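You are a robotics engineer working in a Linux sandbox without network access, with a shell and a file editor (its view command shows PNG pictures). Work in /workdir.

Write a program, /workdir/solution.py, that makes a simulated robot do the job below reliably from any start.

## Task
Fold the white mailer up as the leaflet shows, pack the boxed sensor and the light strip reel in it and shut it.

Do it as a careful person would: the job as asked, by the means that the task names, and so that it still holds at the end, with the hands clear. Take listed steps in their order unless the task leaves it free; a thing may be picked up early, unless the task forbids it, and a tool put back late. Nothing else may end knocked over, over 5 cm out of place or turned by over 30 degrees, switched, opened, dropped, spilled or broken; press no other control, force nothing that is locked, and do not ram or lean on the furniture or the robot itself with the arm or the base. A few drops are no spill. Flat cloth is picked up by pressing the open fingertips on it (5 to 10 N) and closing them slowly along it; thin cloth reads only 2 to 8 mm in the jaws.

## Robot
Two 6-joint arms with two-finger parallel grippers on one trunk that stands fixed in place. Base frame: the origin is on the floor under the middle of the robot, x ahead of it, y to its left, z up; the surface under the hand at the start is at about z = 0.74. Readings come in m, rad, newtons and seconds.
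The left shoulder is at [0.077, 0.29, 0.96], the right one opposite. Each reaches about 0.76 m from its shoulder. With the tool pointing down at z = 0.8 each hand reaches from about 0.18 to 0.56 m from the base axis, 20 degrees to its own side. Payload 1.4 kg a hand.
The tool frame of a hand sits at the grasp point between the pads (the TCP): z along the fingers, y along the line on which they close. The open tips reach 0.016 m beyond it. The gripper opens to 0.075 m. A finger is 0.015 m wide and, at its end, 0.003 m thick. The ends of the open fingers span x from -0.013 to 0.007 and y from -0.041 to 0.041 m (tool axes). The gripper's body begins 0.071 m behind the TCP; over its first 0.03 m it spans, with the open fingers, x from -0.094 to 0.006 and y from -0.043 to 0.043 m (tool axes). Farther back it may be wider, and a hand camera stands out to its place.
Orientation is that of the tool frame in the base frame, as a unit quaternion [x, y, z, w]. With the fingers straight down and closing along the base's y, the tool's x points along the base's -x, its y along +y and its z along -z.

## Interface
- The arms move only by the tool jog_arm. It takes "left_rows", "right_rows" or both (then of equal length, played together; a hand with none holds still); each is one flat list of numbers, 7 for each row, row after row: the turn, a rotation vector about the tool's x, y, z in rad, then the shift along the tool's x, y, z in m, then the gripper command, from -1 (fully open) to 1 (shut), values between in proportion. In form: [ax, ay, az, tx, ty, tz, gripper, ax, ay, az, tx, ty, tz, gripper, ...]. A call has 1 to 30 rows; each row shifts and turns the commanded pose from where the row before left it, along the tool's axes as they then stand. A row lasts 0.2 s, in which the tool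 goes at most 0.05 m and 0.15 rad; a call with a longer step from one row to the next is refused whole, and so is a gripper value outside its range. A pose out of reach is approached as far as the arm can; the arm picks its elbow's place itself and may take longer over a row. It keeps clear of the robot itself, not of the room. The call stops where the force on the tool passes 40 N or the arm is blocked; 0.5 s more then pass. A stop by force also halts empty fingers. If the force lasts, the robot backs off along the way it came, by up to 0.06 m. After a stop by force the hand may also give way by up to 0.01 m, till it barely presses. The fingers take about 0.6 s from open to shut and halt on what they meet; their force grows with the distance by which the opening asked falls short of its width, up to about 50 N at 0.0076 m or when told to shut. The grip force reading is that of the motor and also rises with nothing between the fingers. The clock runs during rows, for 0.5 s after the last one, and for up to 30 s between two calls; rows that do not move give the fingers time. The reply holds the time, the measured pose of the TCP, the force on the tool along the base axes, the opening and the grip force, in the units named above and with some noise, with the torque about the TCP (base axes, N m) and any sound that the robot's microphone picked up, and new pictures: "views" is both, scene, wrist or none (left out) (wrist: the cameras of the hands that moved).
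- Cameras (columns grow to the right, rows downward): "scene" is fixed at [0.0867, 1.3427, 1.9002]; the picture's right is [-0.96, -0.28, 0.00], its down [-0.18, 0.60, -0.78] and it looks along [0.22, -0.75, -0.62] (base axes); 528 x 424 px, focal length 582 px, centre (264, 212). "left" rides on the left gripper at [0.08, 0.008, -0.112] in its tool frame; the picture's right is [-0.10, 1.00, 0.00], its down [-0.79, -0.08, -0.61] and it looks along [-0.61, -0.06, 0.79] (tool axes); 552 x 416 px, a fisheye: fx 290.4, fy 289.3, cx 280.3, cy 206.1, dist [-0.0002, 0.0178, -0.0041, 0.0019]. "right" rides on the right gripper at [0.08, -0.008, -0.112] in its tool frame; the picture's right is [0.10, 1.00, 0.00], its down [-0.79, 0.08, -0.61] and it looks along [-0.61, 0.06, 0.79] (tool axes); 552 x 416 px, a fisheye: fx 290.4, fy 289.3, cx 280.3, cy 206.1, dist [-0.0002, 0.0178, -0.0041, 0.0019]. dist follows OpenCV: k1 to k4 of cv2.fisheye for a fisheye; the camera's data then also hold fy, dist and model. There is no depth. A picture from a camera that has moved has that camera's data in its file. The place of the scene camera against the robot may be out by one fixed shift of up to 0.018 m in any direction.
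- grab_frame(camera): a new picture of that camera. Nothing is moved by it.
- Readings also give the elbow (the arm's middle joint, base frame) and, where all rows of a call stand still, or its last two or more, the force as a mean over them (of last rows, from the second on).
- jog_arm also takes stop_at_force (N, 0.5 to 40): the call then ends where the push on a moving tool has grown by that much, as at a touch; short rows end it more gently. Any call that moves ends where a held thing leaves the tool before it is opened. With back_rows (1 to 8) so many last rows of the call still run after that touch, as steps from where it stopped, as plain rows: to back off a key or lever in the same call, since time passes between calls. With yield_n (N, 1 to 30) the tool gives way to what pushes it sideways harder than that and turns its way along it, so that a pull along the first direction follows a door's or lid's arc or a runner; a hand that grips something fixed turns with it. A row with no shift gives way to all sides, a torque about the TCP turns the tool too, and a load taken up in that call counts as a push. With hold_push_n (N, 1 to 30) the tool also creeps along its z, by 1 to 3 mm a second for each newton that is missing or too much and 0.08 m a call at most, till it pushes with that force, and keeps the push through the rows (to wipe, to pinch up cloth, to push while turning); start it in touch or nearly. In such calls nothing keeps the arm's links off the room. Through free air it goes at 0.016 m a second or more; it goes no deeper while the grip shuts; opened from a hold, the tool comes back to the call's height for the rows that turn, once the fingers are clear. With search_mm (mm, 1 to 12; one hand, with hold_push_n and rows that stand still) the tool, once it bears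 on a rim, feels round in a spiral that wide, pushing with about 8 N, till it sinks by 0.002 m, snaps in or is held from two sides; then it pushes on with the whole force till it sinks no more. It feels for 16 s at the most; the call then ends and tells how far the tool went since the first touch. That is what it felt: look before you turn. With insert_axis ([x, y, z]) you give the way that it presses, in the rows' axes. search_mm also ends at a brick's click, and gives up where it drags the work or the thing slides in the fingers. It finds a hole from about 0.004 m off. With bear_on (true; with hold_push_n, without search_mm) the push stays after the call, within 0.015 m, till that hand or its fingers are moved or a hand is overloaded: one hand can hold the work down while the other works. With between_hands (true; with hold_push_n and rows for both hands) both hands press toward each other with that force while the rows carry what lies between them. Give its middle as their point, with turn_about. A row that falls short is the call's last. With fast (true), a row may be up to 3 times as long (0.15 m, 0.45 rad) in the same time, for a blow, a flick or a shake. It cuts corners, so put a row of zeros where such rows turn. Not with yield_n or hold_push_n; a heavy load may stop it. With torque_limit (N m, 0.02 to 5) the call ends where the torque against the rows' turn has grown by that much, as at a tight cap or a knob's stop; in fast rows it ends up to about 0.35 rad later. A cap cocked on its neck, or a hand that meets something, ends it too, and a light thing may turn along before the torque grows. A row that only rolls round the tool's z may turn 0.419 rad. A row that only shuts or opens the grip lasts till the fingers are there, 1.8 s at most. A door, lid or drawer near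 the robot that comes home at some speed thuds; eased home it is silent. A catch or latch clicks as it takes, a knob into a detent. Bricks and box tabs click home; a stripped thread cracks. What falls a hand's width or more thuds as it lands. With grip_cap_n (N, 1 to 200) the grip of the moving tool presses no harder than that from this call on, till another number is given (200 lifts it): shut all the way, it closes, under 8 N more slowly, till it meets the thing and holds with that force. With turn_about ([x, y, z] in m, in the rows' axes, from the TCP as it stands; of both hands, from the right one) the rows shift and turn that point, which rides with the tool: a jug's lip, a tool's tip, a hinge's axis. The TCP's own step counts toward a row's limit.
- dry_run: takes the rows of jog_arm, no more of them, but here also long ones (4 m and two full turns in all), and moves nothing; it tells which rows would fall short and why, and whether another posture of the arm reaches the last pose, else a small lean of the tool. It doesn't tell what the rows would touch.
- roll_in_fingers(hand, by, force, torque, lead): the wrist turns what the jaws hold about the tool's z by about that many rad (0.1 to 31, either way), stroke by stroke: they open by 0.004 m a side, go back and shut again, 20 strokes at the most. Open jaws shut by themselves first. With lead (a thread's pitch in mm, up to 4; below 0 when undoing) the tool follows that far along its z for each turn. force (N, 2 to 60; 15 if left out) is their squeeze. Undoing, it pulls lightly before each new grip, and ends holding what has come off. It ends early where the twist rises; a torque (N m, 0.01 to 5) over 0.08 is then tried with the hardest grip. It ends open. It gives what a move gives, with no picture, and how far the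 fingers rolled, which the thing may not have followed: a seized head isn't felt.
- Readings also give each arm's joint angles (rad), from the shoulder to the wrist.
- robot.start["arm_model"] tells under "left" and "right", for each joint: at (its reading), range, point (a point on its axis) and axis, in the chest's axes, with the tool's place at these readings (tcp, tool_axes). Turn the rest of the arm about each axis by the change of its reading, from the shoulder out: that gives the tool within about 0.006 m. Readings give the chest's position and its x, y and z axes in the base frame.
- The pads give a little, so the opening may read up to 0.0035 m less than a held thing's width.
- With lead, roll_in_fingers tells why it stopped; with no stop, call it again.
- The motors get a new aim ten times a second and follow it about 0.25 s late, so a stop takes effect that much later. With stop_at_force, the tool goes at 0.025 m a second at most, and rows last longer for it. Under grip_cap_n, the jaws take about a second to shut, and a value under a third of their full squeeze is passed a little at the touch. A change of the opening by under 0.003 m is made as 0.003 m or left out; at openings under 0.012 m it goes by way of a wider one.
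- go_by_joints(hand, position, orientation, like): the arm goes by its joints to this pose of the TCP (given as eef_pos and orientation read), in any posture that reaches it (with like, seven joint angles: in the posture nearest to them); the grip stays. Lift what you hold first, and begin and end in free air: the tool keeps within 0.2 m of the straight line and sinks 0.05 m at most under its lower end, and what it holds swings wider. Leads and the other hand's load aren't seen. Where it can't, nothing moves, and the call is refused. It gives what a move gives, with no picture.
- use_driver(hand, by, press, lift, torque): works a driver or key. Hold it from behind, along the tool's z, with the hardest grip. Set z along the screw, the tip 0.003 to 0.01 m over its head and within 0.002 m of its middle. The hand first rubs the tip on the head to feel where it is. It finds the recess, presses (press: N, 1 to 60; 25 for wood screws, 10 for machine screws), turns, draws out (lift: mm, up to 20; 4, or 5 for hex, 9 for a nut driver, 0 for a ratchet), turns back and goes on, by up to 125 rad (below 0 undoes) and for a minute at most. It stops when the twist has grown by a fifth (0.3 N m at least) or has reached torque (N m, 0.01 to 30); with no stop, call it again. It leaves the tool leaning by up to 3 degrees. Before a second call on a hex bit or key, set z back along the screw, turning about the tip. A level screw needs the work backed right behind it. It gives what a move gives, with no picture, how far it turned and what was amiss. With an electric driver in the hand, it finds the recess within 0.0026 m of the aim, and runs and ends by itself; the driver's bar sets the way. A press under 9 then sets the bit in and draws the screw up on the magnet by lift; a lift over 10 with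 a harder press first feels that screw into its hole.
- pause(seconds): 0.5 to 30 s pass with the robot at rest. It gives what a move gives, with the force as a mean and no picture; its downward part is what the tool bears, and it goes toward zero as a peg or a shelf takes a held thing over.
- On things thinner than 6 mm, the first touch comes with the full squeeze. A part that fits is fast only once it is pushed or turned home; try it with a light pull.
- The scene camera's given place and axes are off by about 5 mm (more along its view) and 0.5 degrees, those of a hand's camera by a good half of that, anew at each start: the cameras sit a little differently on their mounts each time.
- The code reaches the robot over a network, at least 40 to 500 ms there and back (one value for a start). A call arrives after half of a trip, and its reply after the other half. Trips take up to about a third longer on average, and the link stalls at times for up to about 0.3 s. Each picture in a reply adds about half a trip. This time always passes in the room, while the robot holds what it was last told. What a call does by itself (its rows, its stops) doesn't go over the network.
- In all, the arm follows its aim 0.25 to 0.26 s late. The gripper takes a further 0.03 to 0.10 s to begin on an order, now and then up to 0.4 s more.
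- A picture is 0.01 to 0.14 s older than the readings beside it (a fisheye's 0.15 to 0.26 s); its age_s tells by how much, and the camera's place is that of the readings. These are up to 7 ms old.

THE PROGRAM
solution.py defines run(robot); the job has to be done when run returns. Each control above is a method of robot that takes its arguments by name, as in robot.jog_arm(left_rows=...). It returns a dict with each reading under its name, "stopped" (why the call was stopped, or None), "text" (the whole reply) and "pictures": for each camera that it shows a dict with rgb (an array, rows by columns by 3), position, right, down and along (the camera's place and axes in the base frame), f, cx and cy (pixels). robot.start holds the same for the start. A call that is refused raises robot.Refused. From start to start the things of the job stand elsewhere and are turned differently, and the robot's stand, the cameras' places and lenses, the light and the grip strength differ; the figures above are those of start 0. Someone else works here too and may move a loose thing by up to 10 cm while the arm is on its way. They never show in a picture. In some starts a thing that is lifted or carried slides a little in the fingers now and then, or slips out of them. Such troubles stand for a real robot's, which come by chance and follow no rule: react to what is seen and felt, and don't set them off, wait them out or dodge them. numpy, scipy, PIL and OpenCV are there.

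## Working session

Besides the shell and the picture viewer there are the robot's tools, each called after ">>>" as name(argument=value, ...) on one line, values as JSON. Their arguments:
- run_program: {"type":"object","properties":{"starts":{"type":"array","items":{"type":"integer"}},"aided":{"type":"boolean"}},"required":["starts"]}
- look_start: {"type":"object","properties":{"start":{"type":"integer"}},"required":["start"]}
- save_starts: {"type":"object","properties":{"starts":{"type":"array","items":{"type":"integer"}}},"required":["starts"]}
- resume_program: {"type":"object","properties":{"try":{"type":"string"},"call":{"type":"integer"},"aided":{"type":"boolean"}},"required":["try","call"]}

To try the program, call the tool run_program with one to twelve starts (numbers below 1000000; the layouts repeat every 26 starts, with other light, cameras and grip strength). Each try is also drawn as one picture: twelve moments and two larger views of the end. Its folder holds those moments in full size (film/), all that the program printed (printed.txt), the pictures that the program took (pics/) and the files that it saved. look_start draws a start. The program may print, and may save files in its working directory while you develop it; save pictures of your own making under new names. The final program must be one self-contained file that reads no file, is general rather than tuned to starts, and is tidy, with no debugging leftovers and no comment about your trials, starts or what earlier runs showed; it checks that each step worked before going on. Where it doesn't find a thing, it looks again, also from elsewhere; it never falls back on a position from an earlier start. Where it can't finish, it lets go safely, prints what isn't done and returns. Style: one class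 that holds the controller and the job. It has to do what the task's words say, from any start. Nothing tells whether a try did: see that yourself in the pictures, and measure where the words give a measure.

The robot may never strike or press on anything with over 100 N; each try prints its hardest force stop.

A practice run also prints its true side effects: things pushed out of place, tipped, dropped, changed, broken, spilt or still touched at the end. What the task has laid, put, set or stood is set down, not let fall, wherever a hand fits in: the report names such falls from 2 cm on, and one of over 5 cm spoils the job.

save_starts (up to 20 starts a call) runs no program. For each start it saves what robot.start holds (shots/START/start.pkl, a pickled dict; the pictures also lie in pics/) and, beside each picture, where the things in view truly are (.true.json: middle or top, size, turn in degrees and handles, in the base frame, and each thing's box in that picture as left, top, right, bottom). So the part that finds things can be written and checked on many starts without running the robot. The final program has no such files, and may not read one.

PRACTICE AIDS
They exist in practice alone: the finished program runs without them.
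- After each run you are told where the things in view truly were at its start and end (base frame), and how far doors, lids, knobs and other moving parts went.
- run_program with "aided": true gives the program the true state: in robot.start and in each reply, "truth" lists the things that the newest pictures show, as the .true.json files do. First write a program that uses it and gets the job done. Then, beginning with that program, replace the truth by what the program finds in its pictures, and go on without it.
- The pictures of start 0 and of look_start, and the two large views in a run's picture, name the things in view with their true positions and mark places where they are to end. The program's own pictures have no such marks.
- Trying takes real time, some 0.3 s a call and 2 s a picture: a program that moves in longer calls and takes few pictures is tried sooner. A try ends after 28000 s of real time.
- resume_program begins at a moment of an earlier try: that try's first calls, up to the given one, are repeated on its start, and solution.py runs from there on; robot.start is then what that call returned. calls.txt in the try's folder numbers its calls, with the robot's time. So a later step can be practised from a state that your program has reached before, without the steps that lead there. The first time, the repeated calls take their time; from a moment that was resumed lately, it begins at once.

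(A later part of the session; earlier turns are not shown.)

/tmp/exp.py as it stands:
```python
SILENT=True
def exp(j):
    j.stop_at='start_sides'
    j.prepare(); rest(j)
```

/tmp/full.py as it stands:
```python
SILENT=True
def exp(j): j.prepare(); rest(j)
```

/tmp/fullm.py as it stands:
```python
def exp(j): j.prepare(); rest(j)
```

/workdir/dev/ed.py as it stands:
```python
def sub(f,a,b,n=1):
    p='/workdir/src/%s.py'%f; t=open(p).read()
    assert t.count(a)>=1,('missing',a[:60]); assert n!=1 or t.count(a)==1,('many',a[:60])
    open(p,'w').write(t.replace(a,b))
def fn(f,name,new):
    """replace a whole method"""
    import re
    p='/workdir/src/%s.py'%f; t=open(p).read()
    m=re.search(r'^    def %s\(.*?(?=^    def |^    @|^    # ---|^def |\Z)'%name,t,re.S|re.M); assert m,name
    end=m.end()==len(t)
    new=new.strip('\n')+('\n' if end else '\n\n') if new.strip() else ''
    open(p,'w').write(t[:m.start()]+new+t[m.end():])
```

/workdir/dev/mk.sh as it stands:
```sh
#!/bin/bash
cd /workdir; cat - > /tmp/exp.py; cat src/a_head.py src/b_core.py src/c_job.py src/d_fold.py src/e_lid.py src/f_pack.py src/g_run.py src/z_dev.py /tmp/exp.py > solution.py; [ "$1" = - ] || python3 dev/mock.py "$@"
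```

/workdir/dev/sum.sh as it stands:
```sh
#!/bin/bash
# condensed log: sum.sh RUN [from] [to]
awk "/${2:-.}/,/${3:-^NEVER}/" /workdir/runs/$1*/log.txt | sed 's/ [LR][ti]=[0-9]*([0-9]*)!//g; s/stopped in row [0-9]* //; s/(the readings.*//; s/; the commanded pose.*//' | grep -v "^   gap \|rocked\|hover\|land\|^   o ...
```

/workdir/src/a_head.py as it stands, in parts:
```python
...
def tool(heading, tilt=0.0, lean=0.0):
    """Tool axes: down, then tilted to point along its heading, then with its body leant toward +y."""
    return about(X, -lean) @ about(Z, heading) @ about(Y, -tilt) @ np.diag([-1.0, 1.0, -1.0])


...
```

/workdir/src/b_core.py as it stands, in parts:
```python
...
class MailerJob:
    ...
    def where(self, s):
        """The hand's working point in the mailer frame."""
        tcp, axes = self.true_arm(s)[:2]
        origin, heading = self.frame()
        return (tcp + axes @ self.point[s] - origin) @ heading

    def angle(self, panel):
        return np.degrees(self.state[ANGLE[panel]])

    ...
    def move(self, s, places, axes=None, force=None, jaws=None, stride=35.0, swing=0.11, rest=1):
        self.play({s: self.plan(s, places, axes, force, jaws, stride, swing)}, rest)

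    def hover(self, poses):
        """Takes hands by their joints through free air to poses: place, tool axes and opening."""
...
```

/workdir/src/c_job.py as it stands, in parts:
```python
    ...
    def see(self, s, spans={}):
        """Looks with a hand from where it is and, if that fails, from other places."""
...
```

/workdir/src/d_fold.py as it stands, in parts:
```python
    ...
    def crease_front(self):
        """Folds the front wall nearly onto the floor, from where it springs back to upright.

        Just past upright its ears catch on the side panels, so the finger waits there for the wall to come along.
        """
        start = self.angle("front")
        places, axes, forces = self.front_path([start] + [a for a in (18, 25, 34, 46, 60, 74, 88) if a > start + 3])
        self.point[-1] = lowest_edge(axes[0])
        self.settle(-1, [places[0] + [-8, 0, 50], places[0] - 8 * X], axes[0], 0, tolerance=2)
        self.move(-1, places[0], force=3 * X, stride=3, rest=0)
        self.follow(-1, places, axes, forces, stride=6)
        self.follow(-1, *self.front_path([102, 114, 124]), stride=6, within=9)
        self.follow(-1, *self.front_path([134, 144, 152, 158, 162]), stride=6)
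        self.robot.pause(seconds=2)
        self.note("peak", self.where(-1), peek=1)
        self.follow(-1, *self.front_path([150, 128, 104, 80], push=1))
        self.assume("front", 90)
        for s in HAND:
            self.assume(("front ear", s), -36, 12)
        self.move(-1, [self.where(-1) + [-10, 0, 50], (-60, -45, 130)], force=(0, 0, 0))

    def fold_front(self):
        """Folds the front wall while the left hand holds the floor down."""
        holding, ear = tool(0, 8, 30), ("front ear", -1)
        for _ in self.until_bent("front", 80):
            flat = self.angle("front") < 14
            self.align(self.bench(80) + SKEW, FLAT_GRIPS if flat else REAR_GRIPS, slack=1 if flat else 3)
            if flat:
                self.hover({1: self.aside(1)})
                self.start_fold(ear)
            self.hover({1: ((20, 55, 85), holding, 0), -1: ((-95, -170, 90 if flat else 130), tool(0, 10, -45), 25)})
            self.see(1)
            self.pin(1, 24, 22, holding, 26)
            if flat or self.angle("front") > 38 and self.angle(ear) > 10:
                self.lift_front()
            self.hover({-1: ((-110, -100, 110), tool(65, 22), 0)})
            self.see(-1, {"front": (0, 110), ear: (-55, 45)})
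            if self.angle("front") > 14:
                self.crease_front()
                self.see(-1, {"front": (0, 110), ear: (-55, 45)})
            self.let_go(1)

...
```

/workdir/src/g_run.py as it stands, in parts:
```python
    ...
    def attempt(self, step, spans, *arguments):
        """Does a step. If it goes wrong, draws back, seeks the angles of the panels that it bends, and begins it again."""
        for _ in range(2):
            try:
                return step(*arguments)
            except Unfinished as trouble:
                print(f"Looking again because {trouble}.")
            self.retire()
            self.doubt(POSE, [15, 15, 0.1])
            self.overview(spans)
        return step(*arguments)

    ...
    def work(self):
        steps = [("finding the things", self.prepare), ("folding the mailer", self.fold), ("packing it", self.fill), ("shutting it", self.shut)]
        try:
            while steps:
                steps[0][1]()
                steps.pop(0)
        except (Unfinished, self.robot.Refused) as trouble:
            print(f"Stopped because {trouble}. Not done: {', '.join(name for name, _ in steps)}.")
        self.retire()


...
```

>>> run_program(starts=[33,38,45,20], aided=true)

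```text
start 33: the program ran to its end; ended at 207 s after 146 calls; force stops 0; side effects: none; picture: runs/107_start33/film.png
truly, at the start (base frame, m): white mailer middle [0.469, 0.042, 0.741], turned -61.0 degrees; boxed sensor middle [0.465, 0.333, 0.749], turned -42.0 degrees; white mailer inside top [0.473, 0.044, 0.743], turned -61.0 degrees; light strip reel middle [0.523, -0.264, 0.748], turned -90.0 degrees; white mailer left inner wall middle [0.375, 0.212, 0.741], turned to 0.0 degrees (shut 90.0, open 0.0); white mailer left wall top middle [0.392, 0.182, 0.741], turned to 0.0 degrees (shut 90.0, open 0.0); white mailer left outer wall middle [0.409, 0.151, 0.741], turned to -0.0 degrees (shut 90.0, open 0.0)
truly, at the end (base frame, m): white mailer middle [0.419, -0.013, 0.742], turned -67.0 degrees; boxed sensor middle [0.454, 0.382, 0.749], turned 2.0 degrees; white mailer inside top [0.422, -0.012, 0.743], turned -67.0 degrees; light strip reel middle [0.479, -0.361, 0.748], turned -92.0 degrees; white mailer front wall middle [0.367, -0.035, 0.773], turned to 91.9 degrees (shut 90.0, open 0.0); white mailer back wall middle [0.5, 0.021, 0.742], turned to -0.0 degrees (shut 90.0, open 0.0); white mailer left outer wall middle [0.37, 0.102, 0.742], turned to 0.0 degrees (shut 90.0, open 0.0); white mailer left front ear middle [0.31, 0.059, 0.772], turned to -41.1 degrees (shut 90.0, open 0.0); white mailer right front ear middle [0.394, -0.141, 0.772], turned to -41.1 degrees (shut 90.0, open 0.0); white mailer left back ear middle [0.454, 0.126, 0.742], turned to 0.1 degrees (shut 90.0, open 0.0); white mailer left wall top middle [0.357, 0.134, 0.742], turned to -0.0 degrees (shut 90.0, open 0.0); white mailer right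 outer wall middle [0.467, -0.128, 0.742], turned to 0.0 degrees (shut 90.0, open 0.0); white mailer left inner wall middle [0.344, 0.166, 0.742], turned to -0.0 degrees (shut 90.0, open 0.0); white mailer lid middle [0.58, 0.054, 0.742], turned to -0.0 degrees (shut 90.0, open 0.0); white mailer right back ear middle [0.543, -0.086, 0.742], turned to 0.0 degrees (shut 90.0, open 0.0); white mailer left lid wing middle [0.539, 0.151, 0.742], turned to 0.0 degrees (shut 90.0, open 0.0)
truly, parts that move: white mailer left inner wall turns from 90 (shut) to 0 (open) degrees: 0 at the start, 0 to 0 on the way, -0 at the end; white mailer left wall top turns from 90 (shut) to 0 (open) degrees: 0 at the start, 0 to 0 on the way, -0 at the end; white mailer left outer wall turns from 90 (shut) to 0 (open) degrees: -0 at the start, -0 to 0.9 on the way, 0 at the end; white mailer left front ear turns from 90 (shut) to 0 (open) degrees: -0 at the start, -77.8 to -0 on the way, -41.1 at the end; white mailer right front ear turns from 90 (shut) to 0 (open) degrees: -0 at the start, -77.8 to 48.4 on the way, -41.1 at the end; white mailer left back ear turns from 90 (shut) to 0 (open) degrees: 0 at the start, 0 to 0.1 on the way, 0.1 at the end; white mailer front wall turns from 90 (shut) to 0 (open) degrees: 0 at the start, 0 to 161 on the way, 91.9 at the end; white mailer right outer wall turns from 90 (shut) to 0 (open) degrees: -0 at the start, -0 to 0.3 on the way, 0 at the end
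ASSERT | looks failed 0

start 38: the program ran to its end; ended at 293 s after 176 calls; force stops 0; side effects: none; picture: runs/107_start38/film.png
truly, at the start (base frame, m): white mailer middle [0.428, -0.003, 0.741], turned -127.0 degrees; boxed sensor middle [0.432, 0.296, 0.749], turned -180.0 degrees; white mailer inside top [0.432, -0.006, 0.743], turned -127.0 degrees; light strip reel middle [0.419, -0.33, 0.748], turned -84.0 degrees; white mailer right inner wall middle [0.312, -0.159, 0.741], turned to 0.0 degrees (shut 90.0, open 0.0); white mailer right wall top middle [0.333, -0.131, 0.741], turned to 0.0 degrees (shut 90.0, open 0.0); white mailer right outer wall middle [0.353, -0.103, 0.741], turned to -0.0 degrees (shut 90.0, open 0.0); white mailer right back ear middle [0.429, -0.147, 0.741], turned to 0.0 degrees (shut 90.0, open 0.0); white mailer front wall middle [0.358, 0.049, 0.741], turned to 0.0 degrees (shut 90.0, open 0.0); white mailer left front ear middle [0.428, 0.141, 0.741], turned to -0.0 degrees (shut 90.0, open 0.0); white mailer right front ear middle [0.29, -0.044, 0.741], turned to -0.0 degrees (shut 90.0, open 0.0); white mailer right lid wing middle [0.505, -0.192, 0.741], turned to 0.0 degrees (shut 90.0, open 0.0); white mailer left outer wall middle [0.503, 0.097, 0.741], turned to -0.0 degrees (shut 90.0, open 0.0); white mailer back wall middle [0.499, -0.056, 0.741], turned to -0.0 degrees (shut 90.0, open 0.0); white mailer left wall top middle [0.524, 0.125, 0.741], turned to 0.0 degrees (shut 90.0, open 0.0); white mailer lid middle [0.568, -0.108, 0.741], turned to -0.0 degrees (shut 90.0, open 0.0)
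truly, at the end (base frame, m): white mailer middle [0.421, -0.021, 0.742], turned -69.0 degrees; boxed sensor middle [0.4, 0.379, 0.749], turned -180.0 degrees; white mailer inside top [0.425, -0.019, 0.743], turned -69.0 degrees; light strip reel middle [0.401, -0.363, 0.748], turned -130.0 degrees; white mailer front wall middle [0.37, -0.041, 0.773], turned to 93.2 degrees (shut 90.0, open 0.0); white mailer back wall middle [0.503, 0.011, 0.742], turned to 0.0 degrees (shut 90.0, open 0.0); white mailer left outer wall middle [0.376, 0.096, 0.742], turned to 0.0 degrees (shut 90.0, open 0.0); white mailer left front ear middle [0.315, 0.055, 0.773], turned to -41.4 degrees (shut 90.0, open 0.0); white mailer right front ear middle [0.394, -0.148, 0.773], turned to -41.4 degrees (shut 90.0, open 0.0); white mailer left back ear middle [0.46, 0.118, 0.742], turned to 0.0 degrees (shut 90.0, open 0.0); white mailer left wall top middle [0.363, 0.128, 0.742], turned to -0.1 degrees (shut 90.0, open 0.0); white mailer lid middle [0.584, 0.043, 0.742], turned to -0.0 degrees (shut 90.0, open 0.0); white mailer right outer wall middle [0.467, -0.137, 0.742], turned to 0.0 degrees (shut 90.0, open 0.0); white mailer left inner wall middle [0.351, 0.16, 0.742], turned to 0.1 degrees (shut 90.0, open 0.0); white mailer right back ear middle [0.544, -0.096, 0.742], turned to 0.0 degrees (shut 90.0, open 0.0); white mailer left lid wing middle [0.546, 0.141, 0.742], turned to 0.0 degrees (shut 90.0, open 0.0)
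truly, parts that move: white mailer right inner wall turns from 90 (shut) to 0 (open) degrees: 0 at the start, 0 to 0.1 on the way, 0 at the end; white mailer right wall top turns from 90 (shut) to 0 (open) degrees: 0 at the start, -0.1 to 0.1 on the way, -0 at the end; white mailer right outer wall turns from 90 (shut) to 0 (open) degrees: -0 at the start, -0 to 0.3 on the way, 0 at the end; white mailer right back ear turns from 90 (shut) to 0 (open) degrees: 0 at the start, 0 to 0 on the way, 0 at the end; white mailer front wall turns from 90 (shut) to 0 (open) degrees: 0 at the start, 0 to 160.8 on the way, 93.2 at the end; white mailer left front ear turns from 90 (shut) to 0 (open) degrees: -0 at the start, -77.2 to -0 on the way, -41.4 at the end; white mailer right front ear turns from 90 (shut) to 0 (open) degrees: -0 at the start, -77.2 to 52.9 on the way, -41.4 at the end; white mailer right lid wing turns from 90 (shut) to 0 (open) degrees: 0 at the start, 0 to 0 on the way, 0 at the end
ASSERT | looks failed 0

start 45: the program ran to its end; ended at 239 s after 148 calls; force stops 0; side effects: none; picture: runs/107_start45/film.png
truly, at the start (base frame, m): white mailer middle [0.441, -0.13, 0.741], turned -79.0 degrees; boxed sensor middle [0.486, 0.329, 0.749], turned -126.0 degrees; white mailer inside top [0.445, -0.129, 0.743], turned -79.0 degrees; light strip reel middle [0.357, -0.43, 0.748], turned 13.0 degrees; white mailer right front ear middle [0.378, -0.26, 0.741], turned to -0.0 degrees (shut 90.0, open 0.0); white mailer front wall middle [0.355, -0.147, 0.741], turned to 0.0 degrees (shut 90.0, open 0.0); white mailer right outer wall middle [0.465, -0.253, 0.741], turned to -0.0 degrees (shut 90.0, open 0.0); white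 mailer right wall top middle [0.471, -0.287, 0.741], turned to 0.0 degrees (shut 90.0, open 0.0); white mailer right inner wall middle [0.478, -0.321, 0.741], turned to 0.0 degrees (shut 90.0, open 0.0); white mailer left front ear middle [0.334, -0.034, 0.741], turned to -0.0 degrees (shut 90.0, open 0.0); white mailer right back ear middle [0.548, -0.226, 0.741], turned to 0.0 degrees (shut 90.0, open 0.0); white mailer back wall middle [0.527, -0.113, 0.741], turned to -0.0 degrees (shut 90.0, open 0.0); white mailer left outer wall middle [0.417, -0.008, 0.741], turned to -0.0 degrees (shut 90.0, open 0.0); white mailer left wall top middle [0.41, 0.027, 0.741], turned to 0.0 degrees (shut 90.0, open 0.0); white mailer left back ear middle [0.504, -0.001, 0.741], turned to 0.0 degrees (shut 90.0, open 0.0); white mailer left inner wall middle [0.404, 0.06, 0.741], turned to 0.0 degrees (shut 90.0, open 0.0)
truly, at the end (base frame, m): white mailer middle [0.424, -0.031, 0.741], turned -70.0 degrees; boxed sensor middle [0.427, 0.4, 0.749], turned -177.0 degrees; white mailer inside top [0.428, -0.029, 0.743], turned -70.0 degrees; light strip reel middle [0.357, -0.43, 0.748], turned 13.0 degrees; white mailer front wall middle [0.373, -0.049, 0.773], turned to 92.9 degrees (shut 90.0, open 0.0); white mailer back wall middle [0.507, -0.001, 0.741], turned to -0.0 degrees (shut 90.0, open 0.0); white mailer left outer wall middle [0.382, 0.087, 0.742], turned to 0.0 degrees (shut 90.0, open 0.0); white mailer right front ear middle [0.394, -0.157, 0.772], turned to -41.2 degrees (shut 90.0, open 0.0); white mailer left front ear middle [0.32, 0.047, 0.772], turned to -41.2 degrees (shut 90.0, open 0.0); white mailer left back ear middle [0.467, 0.107, 0.742],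 turned to 0.0 degrees (shut 90.0, open 0.0); white mailer left wall top middle [0.37, 0.12, 0.742], turned to 0.1 degrees (shut 90.0, open 0.0); white mailer right outer wall middle [0.467, -0.148, 0.742], turned to 0.2 degrees (shut 90.0, open 0.0); white mailer left inner wall middle [0.358, 0.152, 0.742], turned to 0.0 degrees (shut 90.0, open 0.0); white mailer lid middle [0.588, 0.029, 0.741], turned to -0.0 degrees (shut 90.0, open 0.0); white mailer right back ear middle [0.545, -0.109, 0.742], turned to 0.0 degrees (shut 90.0, open 0.0); white mailer left lid wing middle [0.553, 0.128, 0.742], turned to 0.0 degrees (shut 90.0, open 0.0)
truly, parts that move: white mailer right front ear turns from 90 (shut) to 0 (open) degrees: -0 at the start, -77.1 to 45.1 on the way, -41.2 at the end; white mailer front wall turns from 90 (shut) to 0 (open) degrees: 0 at the start, 0 to 160.8 on the way, 92.9 at the end; white mailer right outer wall turns from 90 (shut) to 0 (open) degrees: -0 at the start, -0 to 0.2 on the way, 0.2 at the end; white mailer right wall top turns from 90 (shut) to 0 (open) degrees: 0 at the start, -0.1 to 0 on the way, -0.1 at the end; white mailer right inner wall turns from 90 (shut) to 0 (open) degrees: 0 at the start, 0 to 0.1 on the way, 0.1 at the end; white mailer left front ear turns from 90 (shut) to 0 (open) degrees: -0 at the start, -77.1 to -0 on the way, -41.2 at the end; white mailer right back ear turns from 90 (shut) to 0 (open) degrees: 0 at the start, 0 to 0 on the way, 0 at the end; white mailer back wall turns from 90 (shut) to 0 (open) degrees: -0 at the start, -0 to 2.8 on the way, -0 at the end
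ASSERT | looks failed 1

start 20: the program ran to its end; ended at 164 s after 122 calls; force stops 0; side effects: none; picture: runs/107_start20/film.png
truly, at the start (base frame, m): white mailer middle [0.334, -0.013, 0.741], turned -85.0 degrees; boxed sensor middle [0.4, 0.355, 0.749], turned -26.0 degrees; white mailer inside top [0.338, -0.013, 0.743], turned -85.0 degrees; light strip reel middle [0.322, -0.364, 0.748], turned -19.0 degrees; white mailer left wall top middle [0.319, 0.146, 0.741], turned to 0.0 degrees (shut 90.0, open 0.0); white mailer left outer wall middle [0.322, 0.111, 0.741], turned to -0.0 degrees (shut 90.0, open 0.0); white mailer left inner wall middle [0.316, 0.18, 0.741], turned to 0.0 degrees (shut 90.0, open 0.0); white mailer left front ear middle [0.237, 0.093, 0.741], turned to -0.0 degrees (shut 90.0, open 0.0); white mailer left back ear middle [0.409, 0.109, 0.741], turned to 0.0 degrees (shut 90.0, open 0.0); white mailer front wall middle [0.247, -0.022, 0.741], turned to 0.0 degrees (shut 90.0, open 0.0); white mailer right front ear middle [0.259, -0.136, 0.741], turned to -0.0 degrees (shut 90.0, open 0.0); white mailer right outer wall middle [0.346, -0.138, 0.741], turned to -0.0 degrees (shut 90.0, open 0.0); white mailer right wall top middle [0.349, -0.173, 0.741], turned to 0.0 degrees (shut 90.0, open 0.0); white mailer back wall middle [0.422, -0.005, 0.741], turned to -0.0 degrees (shut 90.0, open 0.0); white mailer right inner wall middle [0.352, -0.207, 0.741], turned to 0.0 degrees (shut 90.0, open 0.0); white mailer left lid wing middle [0.498, 0.108, 0.741], turned to 0.0 degrees (shut 90.0, open 0.0)
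truly, at the end (base frame, m): white mailer middle [0.386, -0.013, 0.741], turned -70.0 degrees; boxed sensor middle [0.4, 0.355, 0.749], turned -26.0 degrees; white mailer inside top [0.39, -0.012, 0.743], turned -70.0 degrees; light strip reel middle [0.322, -0.364, 0.748], turned -19.0 degrees; white mailer front wall middle [0.334, -0.032, 0.773], turned to 90.9 degrees (shut 90.0, open 0.0); white mailer back wall middle [0.469, 0.018, 0.742], turned to 0.0 degrees (shut 90.0, open 0.0); white mailer left outer wall middle [0.343, 0.104, 0.742], turned to 0.0 degrees (shut 90.0, open 0.0); white mailer right front ear middle [0.357, -0.14, 0.772], turned to -39.4 degrees (shut 90.0, open 0.0); white mailer left front ear middle [0.281, 0.065, 0.772], turned to -39.4 degrees (shut 90.0, open 0.0); white mailer left back ear middle [0.428, 0.125, 0.742], turned to 0.0 degrees (shut 90.0, open 0.0); white mailer left wall top middle [0.331, 0.137, 0.742], turned to -0.0 degrees (shut 90.0, open 0.0); white mailer right outer wall middle [0.43, -0.13, 0.742], turned to 0.1 degrees (shut 90.0, open 0.0); white mailer left inner wall middle [0.319, 0.169, 0.742], turned to -0.0 degrees (shut 90.0, open 0.0); white mailer lid middle [0.55, 0.047, 0.742], turned to -0.0 degrees (shut 90.0, open 0.0); white mailer left lid wing middle [0.514, 0.146, 0.742], turned to 0.0 degrees (shut 90.0, open 0.0); white mailer right back ear middle [0.508, -0.091, 0.742], turned to 0.0 degrees (shut 90.0, open 0.0)
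truly, parts that move: white mailer left wall top turns from 90 (shut) to 0 (open) degrees: 0 at the start, 0 to 0 on the way, -0 at the end; white mailer left outer wall turns from 90 (shut) to 0 (open) degrees: -0 at the start, -0 to 0.8 on the way, 0 at the end; white mailer left inner wall turns from 90 (shut) to 0 (open) degrees: 0 at the start, 0 to 0 on the way, -0 at the end; white mailer left front ear turns from 90 (shut) to 0 (open) degrees: -0 at the start, -75.9 to -0 on the way, -39.4 at the end; white mailer left back ear turns from 90 (shut) to 0 (open) degrees: 0 at the start, 0 to 0 on the way, 0 at the end; white mailer front wall turns from 90 (shut) to 0 (open) degrees: 0 at the start, 0 to 160.5 on the way, 90.9 at the end; white mailer right front ear turns from 90 (shut) to 0 (open) degrees: -0 at the start, -75.9 to 46.9 on the way, -39.4 at the end; white mailer right outer wall turns from 90 (shut) to 0 (open) degrees: -0 at the start, -0 to 0.3 on the way, 0.1 at the end
ASSERT | looks failed 0
```

```bash
cd /workdir; for s in 33 38 45 20; do echo "#### $s"; dev/sum.sh 107_start$s fold_front | tail -14; done
```

```text
#### 33
  #16 Llook  | 416 -17 22.3 d [3 5] 0.7
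  #17 Rlook  | 416 -16 22.6 d [2 4] 0.4
  #18 Rlook  | 416 -16 22.6 d [3 5] 0.4
  #19 peek Rfe=48 | 416 -16 22.6 d [3 4] 0.4
  #20 Rlook Rfe=21(15)! | 414 -15 21.8 d [6 4] 1.2
  #21 Llook  | 414 -16 21.9 d [6 5] 1.1
   peak [ -51.6 -107.1   37.4]
  #22 peek F=92 Rfe=-32 | 415 -16 21.9 d [10  2] 3.1 tilt 2
  #23 Rlook F=49 Rfe=1 | 416 -18 22.5 d [4 5] 0.5
   peak [ -4.6 -57.6  19. ]
  #24 peek F=161 Lfe=-78 Rfe=-78 | 416 -18 22.5 d [4 5] 0.5
  #25 Rlook F=92 Lfe=-41(-36)! Rfe=-41 | 416 -14 22.4 d [3 2] 0.6
== CK start_sides 146 207.3
ASSERT
#### 38
  #21 Llook  | 405 -18 20.0 d [11 -3] 0.0
  #22 Rlook  | 405 -18 20.0 d [11 -3] 0.0
  #23 Rlook  | 405 -18 20.0 d [11 -3] 0.0
  #24 peek Rfe=53 | 405 -18 20.0 d [11 -4] 0.0
  #25 Rlook Rfe=24 | 405 -18 19.6 d [11 -2] -0.6
  #26 Llook  | 404 -19 19.7 d [12 -1] -0.7
   peak [ -52.9 -104.3   37.2]
  #27 peek F=92 Rfe=-32 | 405 -19 19.8 d [16 -5] 2.2
  #28 Rlook F=49 Rfe=1 | 408 -20 21.9 d [11 -3] -0.9
   peak [ -4.4 -57.8  19.5]
  #29 peek F=161 Lfe=-77 Rfe=-77 | 408 -20 21.9 d [12 -3] -0.9
  #30 Rlook F=93 Lfe=-41 Rfe=-41 | 410 -17 22.2 d [10 -5] -1.2
== CK start_sides 176 292.6
ASSERT
#### 45
  #17 Rlook  | 405 -34 19.4 d [16 -2] 0.6
  #18 Rlook  | 405 -34 19.3 d [17 -2] 0.7
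  #19 peek Rfe=45 | 405 -34 19.3 d [17  0] 0.7
  #20 Rlook Rfe=20 | 406 -32 18.3 d [18  0] 0.7
  #21 Llook  | 404 -32 18.5 d [19  0] 0.5
   peak [ -51.6 -106.9   38.6]
  #22 peek F=92 Rfe=-33 | 404 -32 18.4 d [24 -4] 3.6 tilt 2
  #23 Rlook F=49 Rfe=-1 | 404 -33 19.2 d [19 -2] 0.8
   peak [ -1.3 -57.1  18.9]
  #24 peek F=161 Lfe=-77 Rfe=-77 | 404 -33 19.2 d [20 -2] 0.8
  #25 RLOOKFAIL F=93 Lfe=-41 Rfe=-41 | 405 -30 19.6 d [18 -5] 0.4
  #26 Rlook  | 406 -33 19.3 d [19 -1] 0.7
== CK start_sides 148 239.1
ASSERT
#### 20
  #10 Llook  | 387 -19 21.1 d [0 7] -0.1
  #11 Rlook  | 387 -19 21.1 d [0 7] -0.1
  #12 Rlook  | 387 -19 21.0 d [0 7] -0.0
  #13 peek Rfe=46 | 387 -19 21.0 d [1 8] -0.0
  #14 Rlook Rfe=20 | 387 -17 20.3 d [1 8] 0.7
  #15 Llook  | 386 -18 20.4 d [2 8] 0.6
   peak [ -53.1 -106.1   38.5]
  #16 peek F=93 B=3 Rfe=-32 | 386 -18 20.5 d [6 5] 2.5 tilt 3
  #17 Rlook F=49 B=0 Rfe=0 | 385 -19 20.3 d [3 8] -0.3
   peak [ -6.  -57.   24.1]
  #18 peek F=160 Lfe=-76 Rfe=-76 | 385 -19 20.3 d [3 8] -0.3
  #19 Rlook F=91 Lfe=-39 Rfe=-39 | 386 -17 20.5 d [2 6] -0.5
== CK start_sides 122 163.4
ASSERT
```

```bash
cd /workdir; cat src/e_lid.py; dev/sum.sh 106_start36 'CK fold_front' 'CK start_sides' | tail -14; dev/sum.sh 106_start41 'CK fold_flaps' | tail -40
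```

```text
    # ---------------------------------------------------------------- shutting

    def tuck_path(self, s, steps, push):
        """Places, tool axes and forces with which jaws that hold the tuck flap give it and the lid these angles."""
        path = []
        for lid, tuck in steps:
            place = self.on_card("tuck", (264, s * 53, 0), {"lid": lid, "tuck": tuck})[0]
            slope = max(lid + tuck, 0)
            path.append((place, about(Y, -slope) @ tool(-s * 90, np.interp(slope, [0, 75], [64, 52])), push * about(Y, -lid) @ X))
        return zip(*path)

    def fold_tuck(self, s):
        lid, tuck = self.angle("lid"), self.angle("tuck")
        (place,), (axes,), _ = self.tuck_path(s, [(lid, tuck)], 0)
        self.hover({s: (place - 70 * axes[:, 2], axes, 56)})
        self.settle(s, place, tolerance=3)
        self.set_jaws(s, 0, 45, 5)
        self.note("gap", self.gap(s))
        steps = [(np.interp(angle, [tuck, 115], [lid, -38]), angle) for angle in np.linspace(tuck, 115, 6)[1:]]
        self.move(s, *self.tuck_path(s, steps, 3.5), swing=0.1, rest=6)
        self.note("peak", self.where(s), peek=-s)
        self.move(s, *self.tuck_path(s, [(-22, 88), (-6, 62)], 0), swing=0.14)
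        self.assume("tuck", 60)
        self.assume("lid", -10)
        self.set_jaws(s, 30)
        self.back_out(s, 70)

    def wing_swing(self, s):
        """Places of the front fingertip, forces and openings with which it swings a wing in."""
        start, lid, path = self.angle(("wing", s)), self.angle("lid"), []
        for angle in [start - 22, start] + [a for a in (20, 36, 52, 68, 84, 100, 116, 132) if a > start + 8]:
            push, radius = np.interp(angle - start, [0, 25], [0, 3.8]), np.interp(angle, [20, 52, 84, 116], [39, 40, 37, 34])
            give = 2.6 * push * max(np.cos(np.radians(angle)), 0) + np.interp(angle, [100, 132], [0, max(3 - lid, 0)])
            point = np.interp(angle, [52, 100], [163, 173]), s * (82 + radius), -3.5
            place, card = self.on_card(("wing", s), point, {"lid": lid + give, ("wing", s): angle})
            path.append((place, push * card[:, 2], np.interp(angle, [20, 66, 84, 100, 116, 132], [36, 58, 58, 50, 39, 33])))
        return zip(*path)

    def fold_wing(self, s, axes):
        """The front finger swings a wing round, the rear one passes behind the lid, and the jaws crease the wing against it."""
        places, forces, gaps = self.wing_swing(s)
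        self.point[s] = TIP + s * gaps[0] / 2 * Y
        self.move(s, places[0] - 45 * axes[:, 2], axes, (0, 0, 0), gaps[0], rest=2)
        self.look(s)
        lid, (places, forces, gaps) = self.angle("lid"), self.wing_swing(s)
        self.settle(s, places[0], tolerance=3)
        self.follow(s, places[1:], axes, forces[1:], gaps[1:], finger=s, within=3.5)
        self.note("swung", places[-1] - self.where(s), peek=s)
        rear = self.on_card("lid", (177, s * 52, -1.5), {"lid": 3})[0]
        self.point[s] = TIP - s * 11 * Y
        self.move(s, rear, force=(0, -s * 2, 0), jaws=22, stride=5)
        self.set_jaws(s, 0, 25, 10)
        self.note("creased", self.gap(s), self.where(s), peek=s)
        self.assume(("wing", s), *((88, 5) if self.gap(s) > 3.8 else (22, 12)))
        self.point[s] = TIP - s * 37 * Y
        self.move(s, rear + 10 * X, force=(0, 0, 0), jaws=74, stride=8)
        self.back_out(s, 75)
        self.assume("lid", (lid + 3) / 2, 5)

    def fold_flaps(self, s):
        """Turns in the tuck flap and one wing of the lid while the other hand holds the tray."""
        wing, flipped = ("wing", s), about(Y, -9) @ tool(-s * 99, 52) @ about(Z, 180)
        if self.angle("tuck") >= 48 and self.angle(wing) >= 86:
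            return
        beside = (30, s * 200, 210), tool(-s * 75, 50), 75
        self.hover({s: beside})
        self.hold_by_wall(-s, -22, 44, 45, self.bench(80))
        self.see(s, {"lid": (-35, 25)})
        for _ in self.until_bent("tuck", 48):
            self.fold_tuck(s)
            self.hover({s: beside})
            self.see(s, {"lid": (-35, 25), "tuck": (0, 100)})
        self.hover({s: ((50, s * 210, 180), flipped, 36)})
        for _ in self.until_bent(wing, 86):
            self.see(s, {wing: (-30, 110)})
            self.fold_wing(s, flipped)
            self.hover({s: ((30, s * 180, 175), flipped, 60)})
            self.see(s, {"lid": (-25, 25), wing: (-10, 115)})
        self.hover({s: ((30, s * 230, 180), flipped, 60)})
        self.hover({s: beside})
        self.release(-s)

    def corner_path(self, s, steps):
        """Places of the front fingertip on the tuck flap, tool axes, forces, and openings that put the rear one on the lid."""
        path = []
        for lid, tuck, play in steps:
            angles, pitch = {"lid": lid, "tuck": tuck}, np.interp(lid, [0, 20, 70], [3, 3, 38])
            place, flap = self.on_card("tuck", (273, s * 15, -1.5), angles)
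            corner, top = self.on_card("lid", (229.5, 0, -1.5), angles)
            gap = (place - corner) @ top[:, 2] / np.cos(np.radians(lid - pitch)) + play
            force = np.interp(tuck, [60, 115], [0, 4.5]) * flap[:, 2] + 3 * (play == 0) * top[:, 2]
            path.append((place, about(Y, -pitch) @ tool(-s * 90, 35), force, min(gap, 72)))
        return zip(*path)

    def lower_lid(self, s):
        """Holds the tuck flap well in while the lid comes down, until it is behind the front wall, and presses the lid home."""
        lid, tuck = self.angle("lid"), self.angle("tuck")
        steps = [(lid, tuck - 20, 30)] + [(lid + 2, angle, 22) for angle in np.linspace(tuck + 5, 120, 4)]
        steps += [(angle, 122, 0) for angle in (8, 18, 28, 40, 52, 62, 69) if angle > lid + 2]
        places, axes, forces, gaps = self.corner_path(s, steps)
        self.point[s] = TIP - s * gaps[0] / 2 * Y
        self.settle(s, [places[0] + [0, s * 40, 25], places[0]], axes[0], gaps[0], tolerance=3)
        self.follow(s, places[1:], axes[1:], forces[1:], gaps[1:], finger=-s)
        self.note("lowered", self.gap(s), peek=-s)
        self.point[s] = TIP + s * gaps[-1] / 2 * Y
        for lid, pitch, gap in (72, 22, 56), (78, 8, 66), (86, 0, 70), (90, 0, 70):
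            place, top = self.on_card("lid", (193, s * 15, -4), {"lid": lid})
            self.point[s] = TIP + s * gap / 2 * Y
            self.move(s, place, about(Y, -pitch) @ tool(-s * 90, 35), 5 * top[:, 2], gap, stride=6, rest=0)
            self.note("pushed", place - self.where(s), peek=-s)
        self.move(s, [place] * 2, force=np.outer([-12, -20], Z), rest=3)
        self.note("pressed", place - self.where(s), peek=-s)
        self.let_go(s, 60)
        self.assume("lid", 90, 2)
        self.assume("tuck", 90, 2)

    def close_lid(self):
        for _ in self.until_bent("lid", 85, tries=3):
            self.hover({1: ((-10, 170, 230), tool(-80, 30), 70), -1: ((-40, -230, 180), tool(30, 20), 75)})
            self.see(-1)
            self.see(1)
            self.lower_lid(1)
            self.hover({1: ((-20, 170, 150), tool(-75, 55), 75)})
            self.see(1, {"lid": (-10, 92)})
== CK fold_front 179 251.1
   drag 1.3 1.0 [  0 190   0] [   0 -190    0]
  #31 Llook  | 396 -4 5.5 d [ 2 -3] -0.5
  #32 Rlook  | 396 -4 5.5 d [ 1 -3] -0.5
   drag 1.34 1.0 [  0 190   0] [   0 -190    0]
  #33 Llook  | 386 0 0.7 d [ 3 -3] -0.7
  #34 Rlook  | 387 0 0.7 d [ 3 -3] -0.7
  #35 Rlook  | 388 0 0.7 d [ 2 -3] -0.7
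  #36 Llook  | 388 0 0.7 d [ 2 -3] -0.7
   peak [  1.7 -58.7  19.9]
  #37 peek F=161 Lfe=-79 Rfe=-79 | 388 0 0.7 d [ 3 -3] -0.7
  #38 RLOOKFAIL F=92 Lfe=-42 Rfe=-42 | 391 1 0.9 d [ 0 -4] -0.9
  #39 Rlook  | 390 -0 1.0 d [ 1 -3] -1.0
== CK start_sides 250 339.0
== CK fold_flaps(1) 652 936.8
  #100 Rlook | 416 -15 -4.0 d [14  2] 0.0
  #101 Llook | 411 -6 -0.9 d [14  3] -0.1
   peak [ 88.8  57.2 161.7]
  #102 peek LID=-29 TUCK=112 | 411 -6 -0.9 d [14  3] -0.1
  #103 Llook LID=-9 | 413 -4 -0.6 d [13  1] -0.4
  #104 Llook | 412 -6 -0.8 d [14  3] -0.2
  #105 Llook | 413 -6 -0.8 d [13  3] -0.2
   swung [-1.6 -0.4 -0.9]
  #106 peek LID=-6 TUCK=60 Lw=131 | 413 -6 -0.8 d [11  5] 0.8
   creased 6.3 [ 58.   51.7 116.9]
  #107 peek LID=6 Lw=172 | 413 -6 -0.8 d [14  4] -0.2
  #108 Llook LID=-1 Lw=96(90)! | 411 -7 -0.7 d [16  6] -0.3
== CK fold_flaps(-1) 716 1032.7
  #109 Llook Lw=96(90)! | 411 -4 -0.5 d [15  3] -0.5
  #110 Rlook | 411 -4 -1.0 d [14  2] -0.0
  #111 Rlook | 412 -4 -0.9 d [14  2] -0.1
  #112 Rlook Lw=96(91)! | 412 -3 -0.6 d [13  1] -0.4
   swung [-1.5  0.   1.1]
  #113 peek Rw=128 | 412 -3 -0.6 d [13  2] -0.4
   creased 5.8 [ 58.9 -51.4 122.1]
  #114 peek LID=8 Rw=172 | 412 -3 -0.6 d [15  2] 0.6
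  #115 Rlook B=90 LID=1 Lw=96(91)! Rw=96 | 413 2 -0.2 d [14 -3] 0.2
  #116 Rlook | 410 -1 1.1 d [15  0] -1.1
  #117 Llook | 411 -3 1.2 d [14  1] -1.2
== CK lower_lid(1) 766 1110.0
   lowered 44.5
  #118 peek LID=67 TUCK=129 | 411 -3 1.2 d [11 -1] -0.2
   pushed [ 4.1 -0.4  1.3]
  #119 peek TUCK=104 | 411 -3 1.2 d [0 4] 0.8
   pushed [ 5.7 -4.9  8.9]
  #120 peek LID=83 TUCK=96 | 411 -3 1.2 d [-6  6] 1.8
   pushed [ 8.5 -7.2  7.8]
  #121 peek LID=91 TUCK=88 | 411 -3 1.2 d [-8  7] 1.8
   pushed [ 8.4 -7.8  3.9]
  #122 peek  | 411 -3 1.2 d [-8  7] 1.8
   pressed [ 15.  -10.2   9.3]
  #123 peek  | 411 -3 1.2 d [-8  7] 1.8
  #124 Llook | 388 1 2.2 d [15  2] 0.8
DONE
```

```bash
cd /workdir; cat > /tmp/e.py <<'E'
exec(open('/workdir/dev/ed.py').read())
sub('d_fold','''            self.hover({-1: ((-110, -100, 110), tool(65, 22), 0)})
            self.see(-1, {"front": (0, 110), ear: (-55, 45)})
            if self.angle("front") > 14:
                self.crease_front()
                self.see(-1, {"front": (0, 110), ear: (-55, 45)})
''','''            self.see_front()
            if self.angle("front") > 14:
                self.crease_front()
                self.see_front()
''')
sub('d_fold','''        self.move(-1, [self.where(-1) + [-10, 0, 50], (-60, -45, 130)], force=(0, 0, 0))
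''','''        self.move(-1, self.where(-1) + [-12, 0, 55], force=(0, 0, 0), rest=0)

    def see_front(self):
        self.hover({-1: ((-110, -100, 110), tool(65, 22), 0)})
        self.see(-1, {"front": (0, 110), ("front ear", -1): (-55, 45)})
''')
sub('g_run','''            except Unfinished as trouble:
                print(f"Looking''','''            except (Unfinished, self.robot.Refused) as trouble:
                print(f"Looking''')
E
python3 /tmp/e.py; dev/mk.sh 15 < /tmp/fullm.py 2>&1 | grep -v "^==" | cut -c1-150 | tail -12; dev/mk.sh - < /tmp/full.py; cp -r src old/src_108
```

```text
fold_wing:1543 l Lw=1 LID=1
fold_wing:1548 l Lw=1
hold_by_wall:1322 l F=6
hold_by_wall:1329 l Lt=2 Li=4 Lo=4 cmdtrunk=8
fold_wing:1539 r Rw=1 LID=1
fold_wing:1543 r Rw=1 LID=1
fold_wing:1548 r Rw=1
lower_lid:1595 l TUCK=1 LID=4
lower_lid:1601 l Lw=5
lower_lid:1603 l Lw=5
lower_lid:1605 l Lw=5 TUCK=3
mock t=805
```

>>> run_program(starts=[52,54,56,57,61,63,65,66,68,70,73,76], aided=true)

```text
start 52: the program ran to its end; ended at 1003 s after 742 calls; force stops 0; side effects: none; picture: runs/108_start52/film.png
truly, at the start (base frame, m): white mailer middle [0.457, 0.024, 0.741], turned -88.0 degrees; boxed sensor middle [0.363, 0.357, 0.749], turned 161.0 degrees; white mailer inside top [0.461, 0.024, 0.743], turned -88.0 degrees; light strip reel middle [0.363, -0.216, 0.748], turned 54.0 degrees; white mailer right inner wall middle [0.465, -0.17, 0.741], turned to 0.0 degrees (shut 90.0, open 0.0); white mailer left inner wall middle [0.449, 0.218, 0.741], turned to 0.0 degrees (shut 90.0, open 0.0); white mailer right wall top middle [0.463, -0.136, 0.741], turned to 0.0 degrees (shut 90.0, open 0.0); white mailer left wall top middle [0.451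, 0.183, 0.741], turned to 0.0 degrees (shut 90.0, open 0.0); white mailer right front ear middle [0.375, -0.095, 0.741], turned to -0.0 degrees (shut 90.0, open 0.0)
truly, at the end (base frame, m): white mailer left wall top middle [0.377, 0.103, 0.805], turned to 79.2 degrees (shut 90.0, open 0.0); white mailer left outer wall middle [0.377, 0.106, 0.773], turned to 89.7 degrees (shut 90.0, open 0.0); white mailer right wall top middle [0.394, -0.077, 0.805], turned to 80.2 degrees (shut 90.0, open 0.0); white mailer left inner wall middle [0.378, 0.099, 0.775], turned to 100.1 degrees (shut 90.0, open 0.0); white mailer right outer wall middle [0.394, -0.08, 0.773], turned to 89.6 degrees (shut 90.0, open 0.0); white mailer right inner wall middle [0.393, -0.073, 0.775], turned to 99.0 degrees (shut 90.0, open 0.0); white mailer right lid wing middle [0.394, -0.066, 0.779], turned to 95.6 degrees (shut 90.0, open 0.0); white mailer lid middle [0.386, 0.013, 0.802], turned to 91.2 degrees (shut 90.0, open 0.0); white mailer front wall middle [0.329, 0.008, 0.773], turned to 89.2 degrees (shut 90.0, open 0.0)
truly, parts that move: white mailer right inner wall turns from 90 (shut) to 0 (open) degrees: 0 at the start, 0 to 110.1 on the way, 99 at the end; white mailer left inner wall turns from 90 (shut) to 0 (open) degrees: 0 at the start, 0 to 109.6 on the way, 100.1 at the end; white mailer right wall top turns from 90 (shut) to 0 (open) degrees: 0 at the start, -2.4 to 98.4 on the way, 80.2 at the end; white mailer left wall top turns from 90 (shut) to 0 (open) degrees: 0 at the start, -1.5 to 98.2 on the way, 79.2 at the end; white mailer right front ear turns from 90 (shut) to 0 (open) degrees: -0 at the start, -78.1 to 156.2 on the way, 89.5 at the end; white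 mailer left front ear turns from 90 (shut) to 0 (open) degrees: -0 at the start, -78.1 to 156.3 on the way, 89.5 at the end; white mailer left outer wall turns from 90 (shut) to 0 (open) degrees: -0 at the start, -0.1 to 90.4 on the way, 89.7 at the end; white mailer front wall turns from 90 (shut) to 0 (open) degrees: 0 at the start, 0 to 161.1 on the way, 89.2 at the end
DONE | looks failed 0

start 54: the program ran to its end; ended at 1510 s after 961 calls; force stops 1, the hardest at 40 N; side effects: none; picture: runs/108_start54/film.png
truly, at the start (base frame, m): white mailer middle [0.456, 0.116, 0.741], turned -137.0 degrees; boxed sensor middle [0.46, 0.468, 0.749], turned 9.0 degrees; white mailer inside top [0.459, 0.113, 0.743], turned -137.0 degrees; light strip reel middle [0.37, -0.217, 0.748], turned -121.0 degrees; white mailer right inner wall middle [0.315, -0.017, 0.741], turned to 0.0 degrees (shut 90.0, open 0.0); white mailer front wall middle [0.396, 0.18, 0.741], turned to 0.0 degrees (shut 90.0, open 0.0); white mailer right wall top middle [0.34, 0.007, 0.741], turned to 0.0 degrees (shut 90.0, open 0.0); white mailer right outer wall middle [0.365, 0.03, 0.741], turned to -0.0 degrees (shut 90.0, open 0.0); white mailer right front ear middle [0.313, 0.1, 0.741], turned to -0.0 degrees (shut 90.0, open 0.0); white mailer left front ear middle [0.48, 0.258, 0.741], turned to -0.0 degrees (shut 90.0, open 0.0); white mailer right back ear middle [0.432, -0.026, 0.741], turned to 0.0 degrees (shut 90.0, open 0.0); white mailer left outer wall middle [0.547, 0.202, 0.741], turned to -0.0 degrees (shut 90.0, open 0.0); white mailer right lid wing middle [0.5, -0.083, 0.741], turned to 0.0 degrees (shut 90.0, open 0.0); white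 mailer left wall top middle [0.572, 0.226, 0.741], turned to 0.0 degrees (shut 90.0, open 0.0); white mailer back wall middle [0.517, 0.052, 0.741], turned to -0.0 degrees (shut 90.0, open 0.0); white mailer left inner wall middle [0.597, 0.25, 0.741], turned to 0.0 degrees (shut 90.0, open 0.0)
truly, at the end (base frame, m): white mailer right lid wing middle [0.577, -0.095, 0.811], turned to 96.7 degrees (shut 90.0, open 0.0)
truly, parts that move: white mailer right inner wall turns from 90 (shut) to 0 (open) degrees: 0 at the start, 0 to 110.8 on the way, 95.9 at the end; white mailer front wall turns from 90 (shut) to 0 (open) degrees: 0 at the start, 0 to 160.7 on the way, 90.5 at the end; white mailer right wall top turns from 90 (shut) to 0 (open) degrees: 0 at the start, -0.1 to 98.6 on the way, 83.4 at the end; white mailer right outer wall turns from 90 (shut) to 0 (open) degrees: -0 at the start, -0.1 to 90.4 on the way, 89.6 at the end; white mailer right front ear turns from 90 (shut) to 0 (open) degrees: -0 at the start, -76.9 to 155.7 on the way, 89.5 at the end; white mailer left front ear turns from 90 (shut) to 0 (open) degrees: -0 at the start, -76.9 to 155.5 on the way, 89.5 at the end; white mailer right back ear turns from 90 (shut) to 0 (open) degrees: 0 at the start, -6.1 to 138.2 on the way, 89.5 at the end; white mailer left outer wall turns from 90 (shut) to 0 (open) degrees: -0 at the start, -0.1 to 90.4 on the way, 89.6 at the end
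UNFINISHED the mailer is not to be seen as it should be | looks failed 13

start 56: the program ran to its end; ended at 1019 s after 739 calls; force stops 0; side effects: none; picture: runs/108_start56/film.png
truly, at the start (base frame, m): white mailer middle [0.518, 0.034, 0.741], turned 135.0 degrees; boxed sensor middle [0.489, 0.388, 0.749], turned 149.0 degrees; white mailer inside top [0.515, 0.031, 0.743], turned 135.0 degrees; light strip reel middle [0.567, -0.333, 0.748], turned 26.0 degrees; white mailer tuck flap middle [0.336, -0.148, 0.741], turned to -0.0 degrees (shut 90.0, open 0.0); white mailer left lid wing middle [0.468, -0.164, 0.741], turned to 0.0 degrees (shut 90.0, open 0.0); white mailer right inner wall middle [0.381, 0.171, 0.741], turned to 0.0 degrees (shut 90.0, open 0.0)
truly, at the end (base frame, m): white mailer middle [0.4, 0.006, 0.741], turned -86.0 degrees; white mailer left wall top middle [0.394, 0.096, 0.805], turned to 80.1 degrees (shut 90.0, open 0.0); white mailer right wall top middle [0.407, -0.084, 0.805], turned to 81.5 degrees (shut 90.0, open 0.0); white mailer left outer wall middle [0.394, 0.099, 0.773], turned to 89.6 degrees (shut 90.0, open 0.0); white mailer left inner wall middle [0.394, 0.092, 0.775], turned to 99.1 degrees (shut 90.0, open 0.0); white mailer right outer wall middle [0.407, -0.088, 0.773], turned to 89.6 degrees (shut 90.0, open 0.0); white mailer right inner wall middle [0.407, -0.08, 0.775], turned to 97.7 degrees (shut 90.0, open 0.0); white mailer lid middle [0.401, 0.006, 0.802], turned to 91.5 degrees (shut 90.0, open 0.0); white mailer front wall middle [0.344, 0.002, 0.773], turned to 89.3 degrees (shut 90.0, open 0.0)
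truly, parts that move: white mailer tuck flap turns from 90 (shut) to 0 (open) degrees: -0 at the start, -0 to 123.9 on the way, 88.1 at the end; white mailer left lid wing turns from 90 (shut) to 0 (open) degrees: 0 at the start, -4.7 to 172 on the way, 95.4 at the end; white mailer right inner wall turns from 90 (shut) to 0 (open) degrees: 0 at the start, 0 to 111.2 on the way, 97.7 at the end; white mailer right wall top turns from 90 (shut) to 0 (open) degrees: 0 at the start, -0.3 to 97.9 on the way, 81.5 at the end; white mailer lid turns from 90 (shut) to 0 (open) degrees: -0 at the start, -28.4 to 91.5 on the way, 91.5 at the end; white mailer right outer wall turns from 90 (shut) to 0 (open) degrees: -0 at the start, -0.1 to 90.4 on the way, 89.6 at the end; white mailer right back ear turns from 90 (shut) to 0 (open) degrees: 0 at the start, -5.9 to 142.7 on the way, 89.5 at the end; white mailer right lid wing turns from 90 (shut) to 0 (open) degrees: 0 at the start, 0 to 172 on the way, 95.1 at the end
DONE | looks failed 0

start 57: the program ran to its end; ended at 1207 s after 791 calls; force stops 0; side effects: none; picture: runs/108_start57/film.png
truly, at the start (base frame, m): white mailer middle [0.467, 0.018, 0.741], turned -140.0 degrees; boxed sensor middle [0.532, 0.317, 0.749], turned -170.0 degrees; white mailer inside top [0.47, 0.015, 0.743], turned -140.0 degrees; light strip reel middle [0.424, -0.33, 0.748], turned -174.0 degrees; white mailer right inner wall middle [0.318, -0.106, 0.741], turned to -0.0 degrees (shut 90.0, open 0.0); white mailer right wall top middle [0.344, -0.085, 0.741], turned to -0.0 degrees (shut 90.0, open 0.0); white mailer right outer wall middle [0.371, -0.062, 0.741], turned to -0.0 degrees (shut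 90.0, open 0.0); white mailer right front ear middle [0.324, 0.011, 0.741], turned to -0.0 degrees (shut 90.0, open 0.0); white mailer right back ear middle [0.434, -0.122, 0.741], turned to 0.0 degrees (shut 90.0, open 0.0); white mailer right lid wing middle [0.498, -0.184, 0.741], turned to 0.0 degrees (shut 90.0, open 0.0); white mailer front wall middle [0.411, 0.085, 0.741], turned to 0.0 degrees (shut 90.0, open 0.0); white mailer back wall middle [0.524, -0.05, 0.741], turned to -0.0 degrees (shut 90.0, open 0.0); white mailer lid middle [0.579, -0.116, 0.741], turned to -0.0 degrees (shut 90.0, open 0.0); white mailer left outer wall middle [0.563, 0.098, 0.741], turned to -0.0 degrees (shut 90.0, open 0.0); white mailer left front ear middle [0.5, 0.158, 0.741], turned to -0.0 degrees (shut 90.0, open 0.0); white mailer left back ear middle [0.611, 0.025, 0.741], turned to 0.0 degrees (shut 90.0, open 0.0)
truly, at the end (base frame, m): white mailer middle [0.569, -0.011, 0.741], turned -95.0 degrees; boxed sensor middle [0.558, 0.028, 0.752], turned 175.0 degrees; white mailer inside top [0.573, -0.012, 0.743], turned -95.0 degrees; light strip reel middle [0.547, -0.054, 0.751], turned 149.0 degrees; white mailer right lid wing middle [0.564, -0.09, 0.83], turned to 96.8 degrees (shut 90.0, open 0.0); white mailer right wall top middle [0.561, -0.101, 0.805], turned to 78.6 degrees (shut 90.0, open 0.0); white mailer right outer wall middle [0.56, -0.104, 0.773], turned to 89.7 degrees (shut 90.0, open 0.0); white mailer right inner wall middle [0.561, -0.097, 0.775], turned to 100.6 degrees (shut 90.0, open 0.0); white mailer tuck flap middle [0.525, -0.007, 0.879], turned to 60.4 degrees (shut 90.0, open 0.0); white mailer lid middle [0.589, -0.013, 0.845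], turned to 43.1 degrees (shut 90.0, open 0.0); white mailer front wall middle [0.513, -0.006, 0.773], turned to 90.6 degrees (shut 90.0, open 0.0); white mailer back wall middle [0.625, -0.016, 0.773], turned to 89.5 degrees (shut 90.0, open 0.0); white mailer left wall top middle [0.577, 0.079, 0.805], turned to 83.8 degrees (shut 90.0, open 0.0); white mailer left outer wall middle [0.577, 0.082, 0.773], turned to 89.6 degrees (shut 90.0, open 0.0); white mailer left inner wall middle [0.576, 0.075, 0.774], turned to 95.6 degrees (shut 90.0, open 0.0); label printer power button middle [0.87, -0.469, 0.823], slid to -0.0 (shut 0.0, open 0.002)
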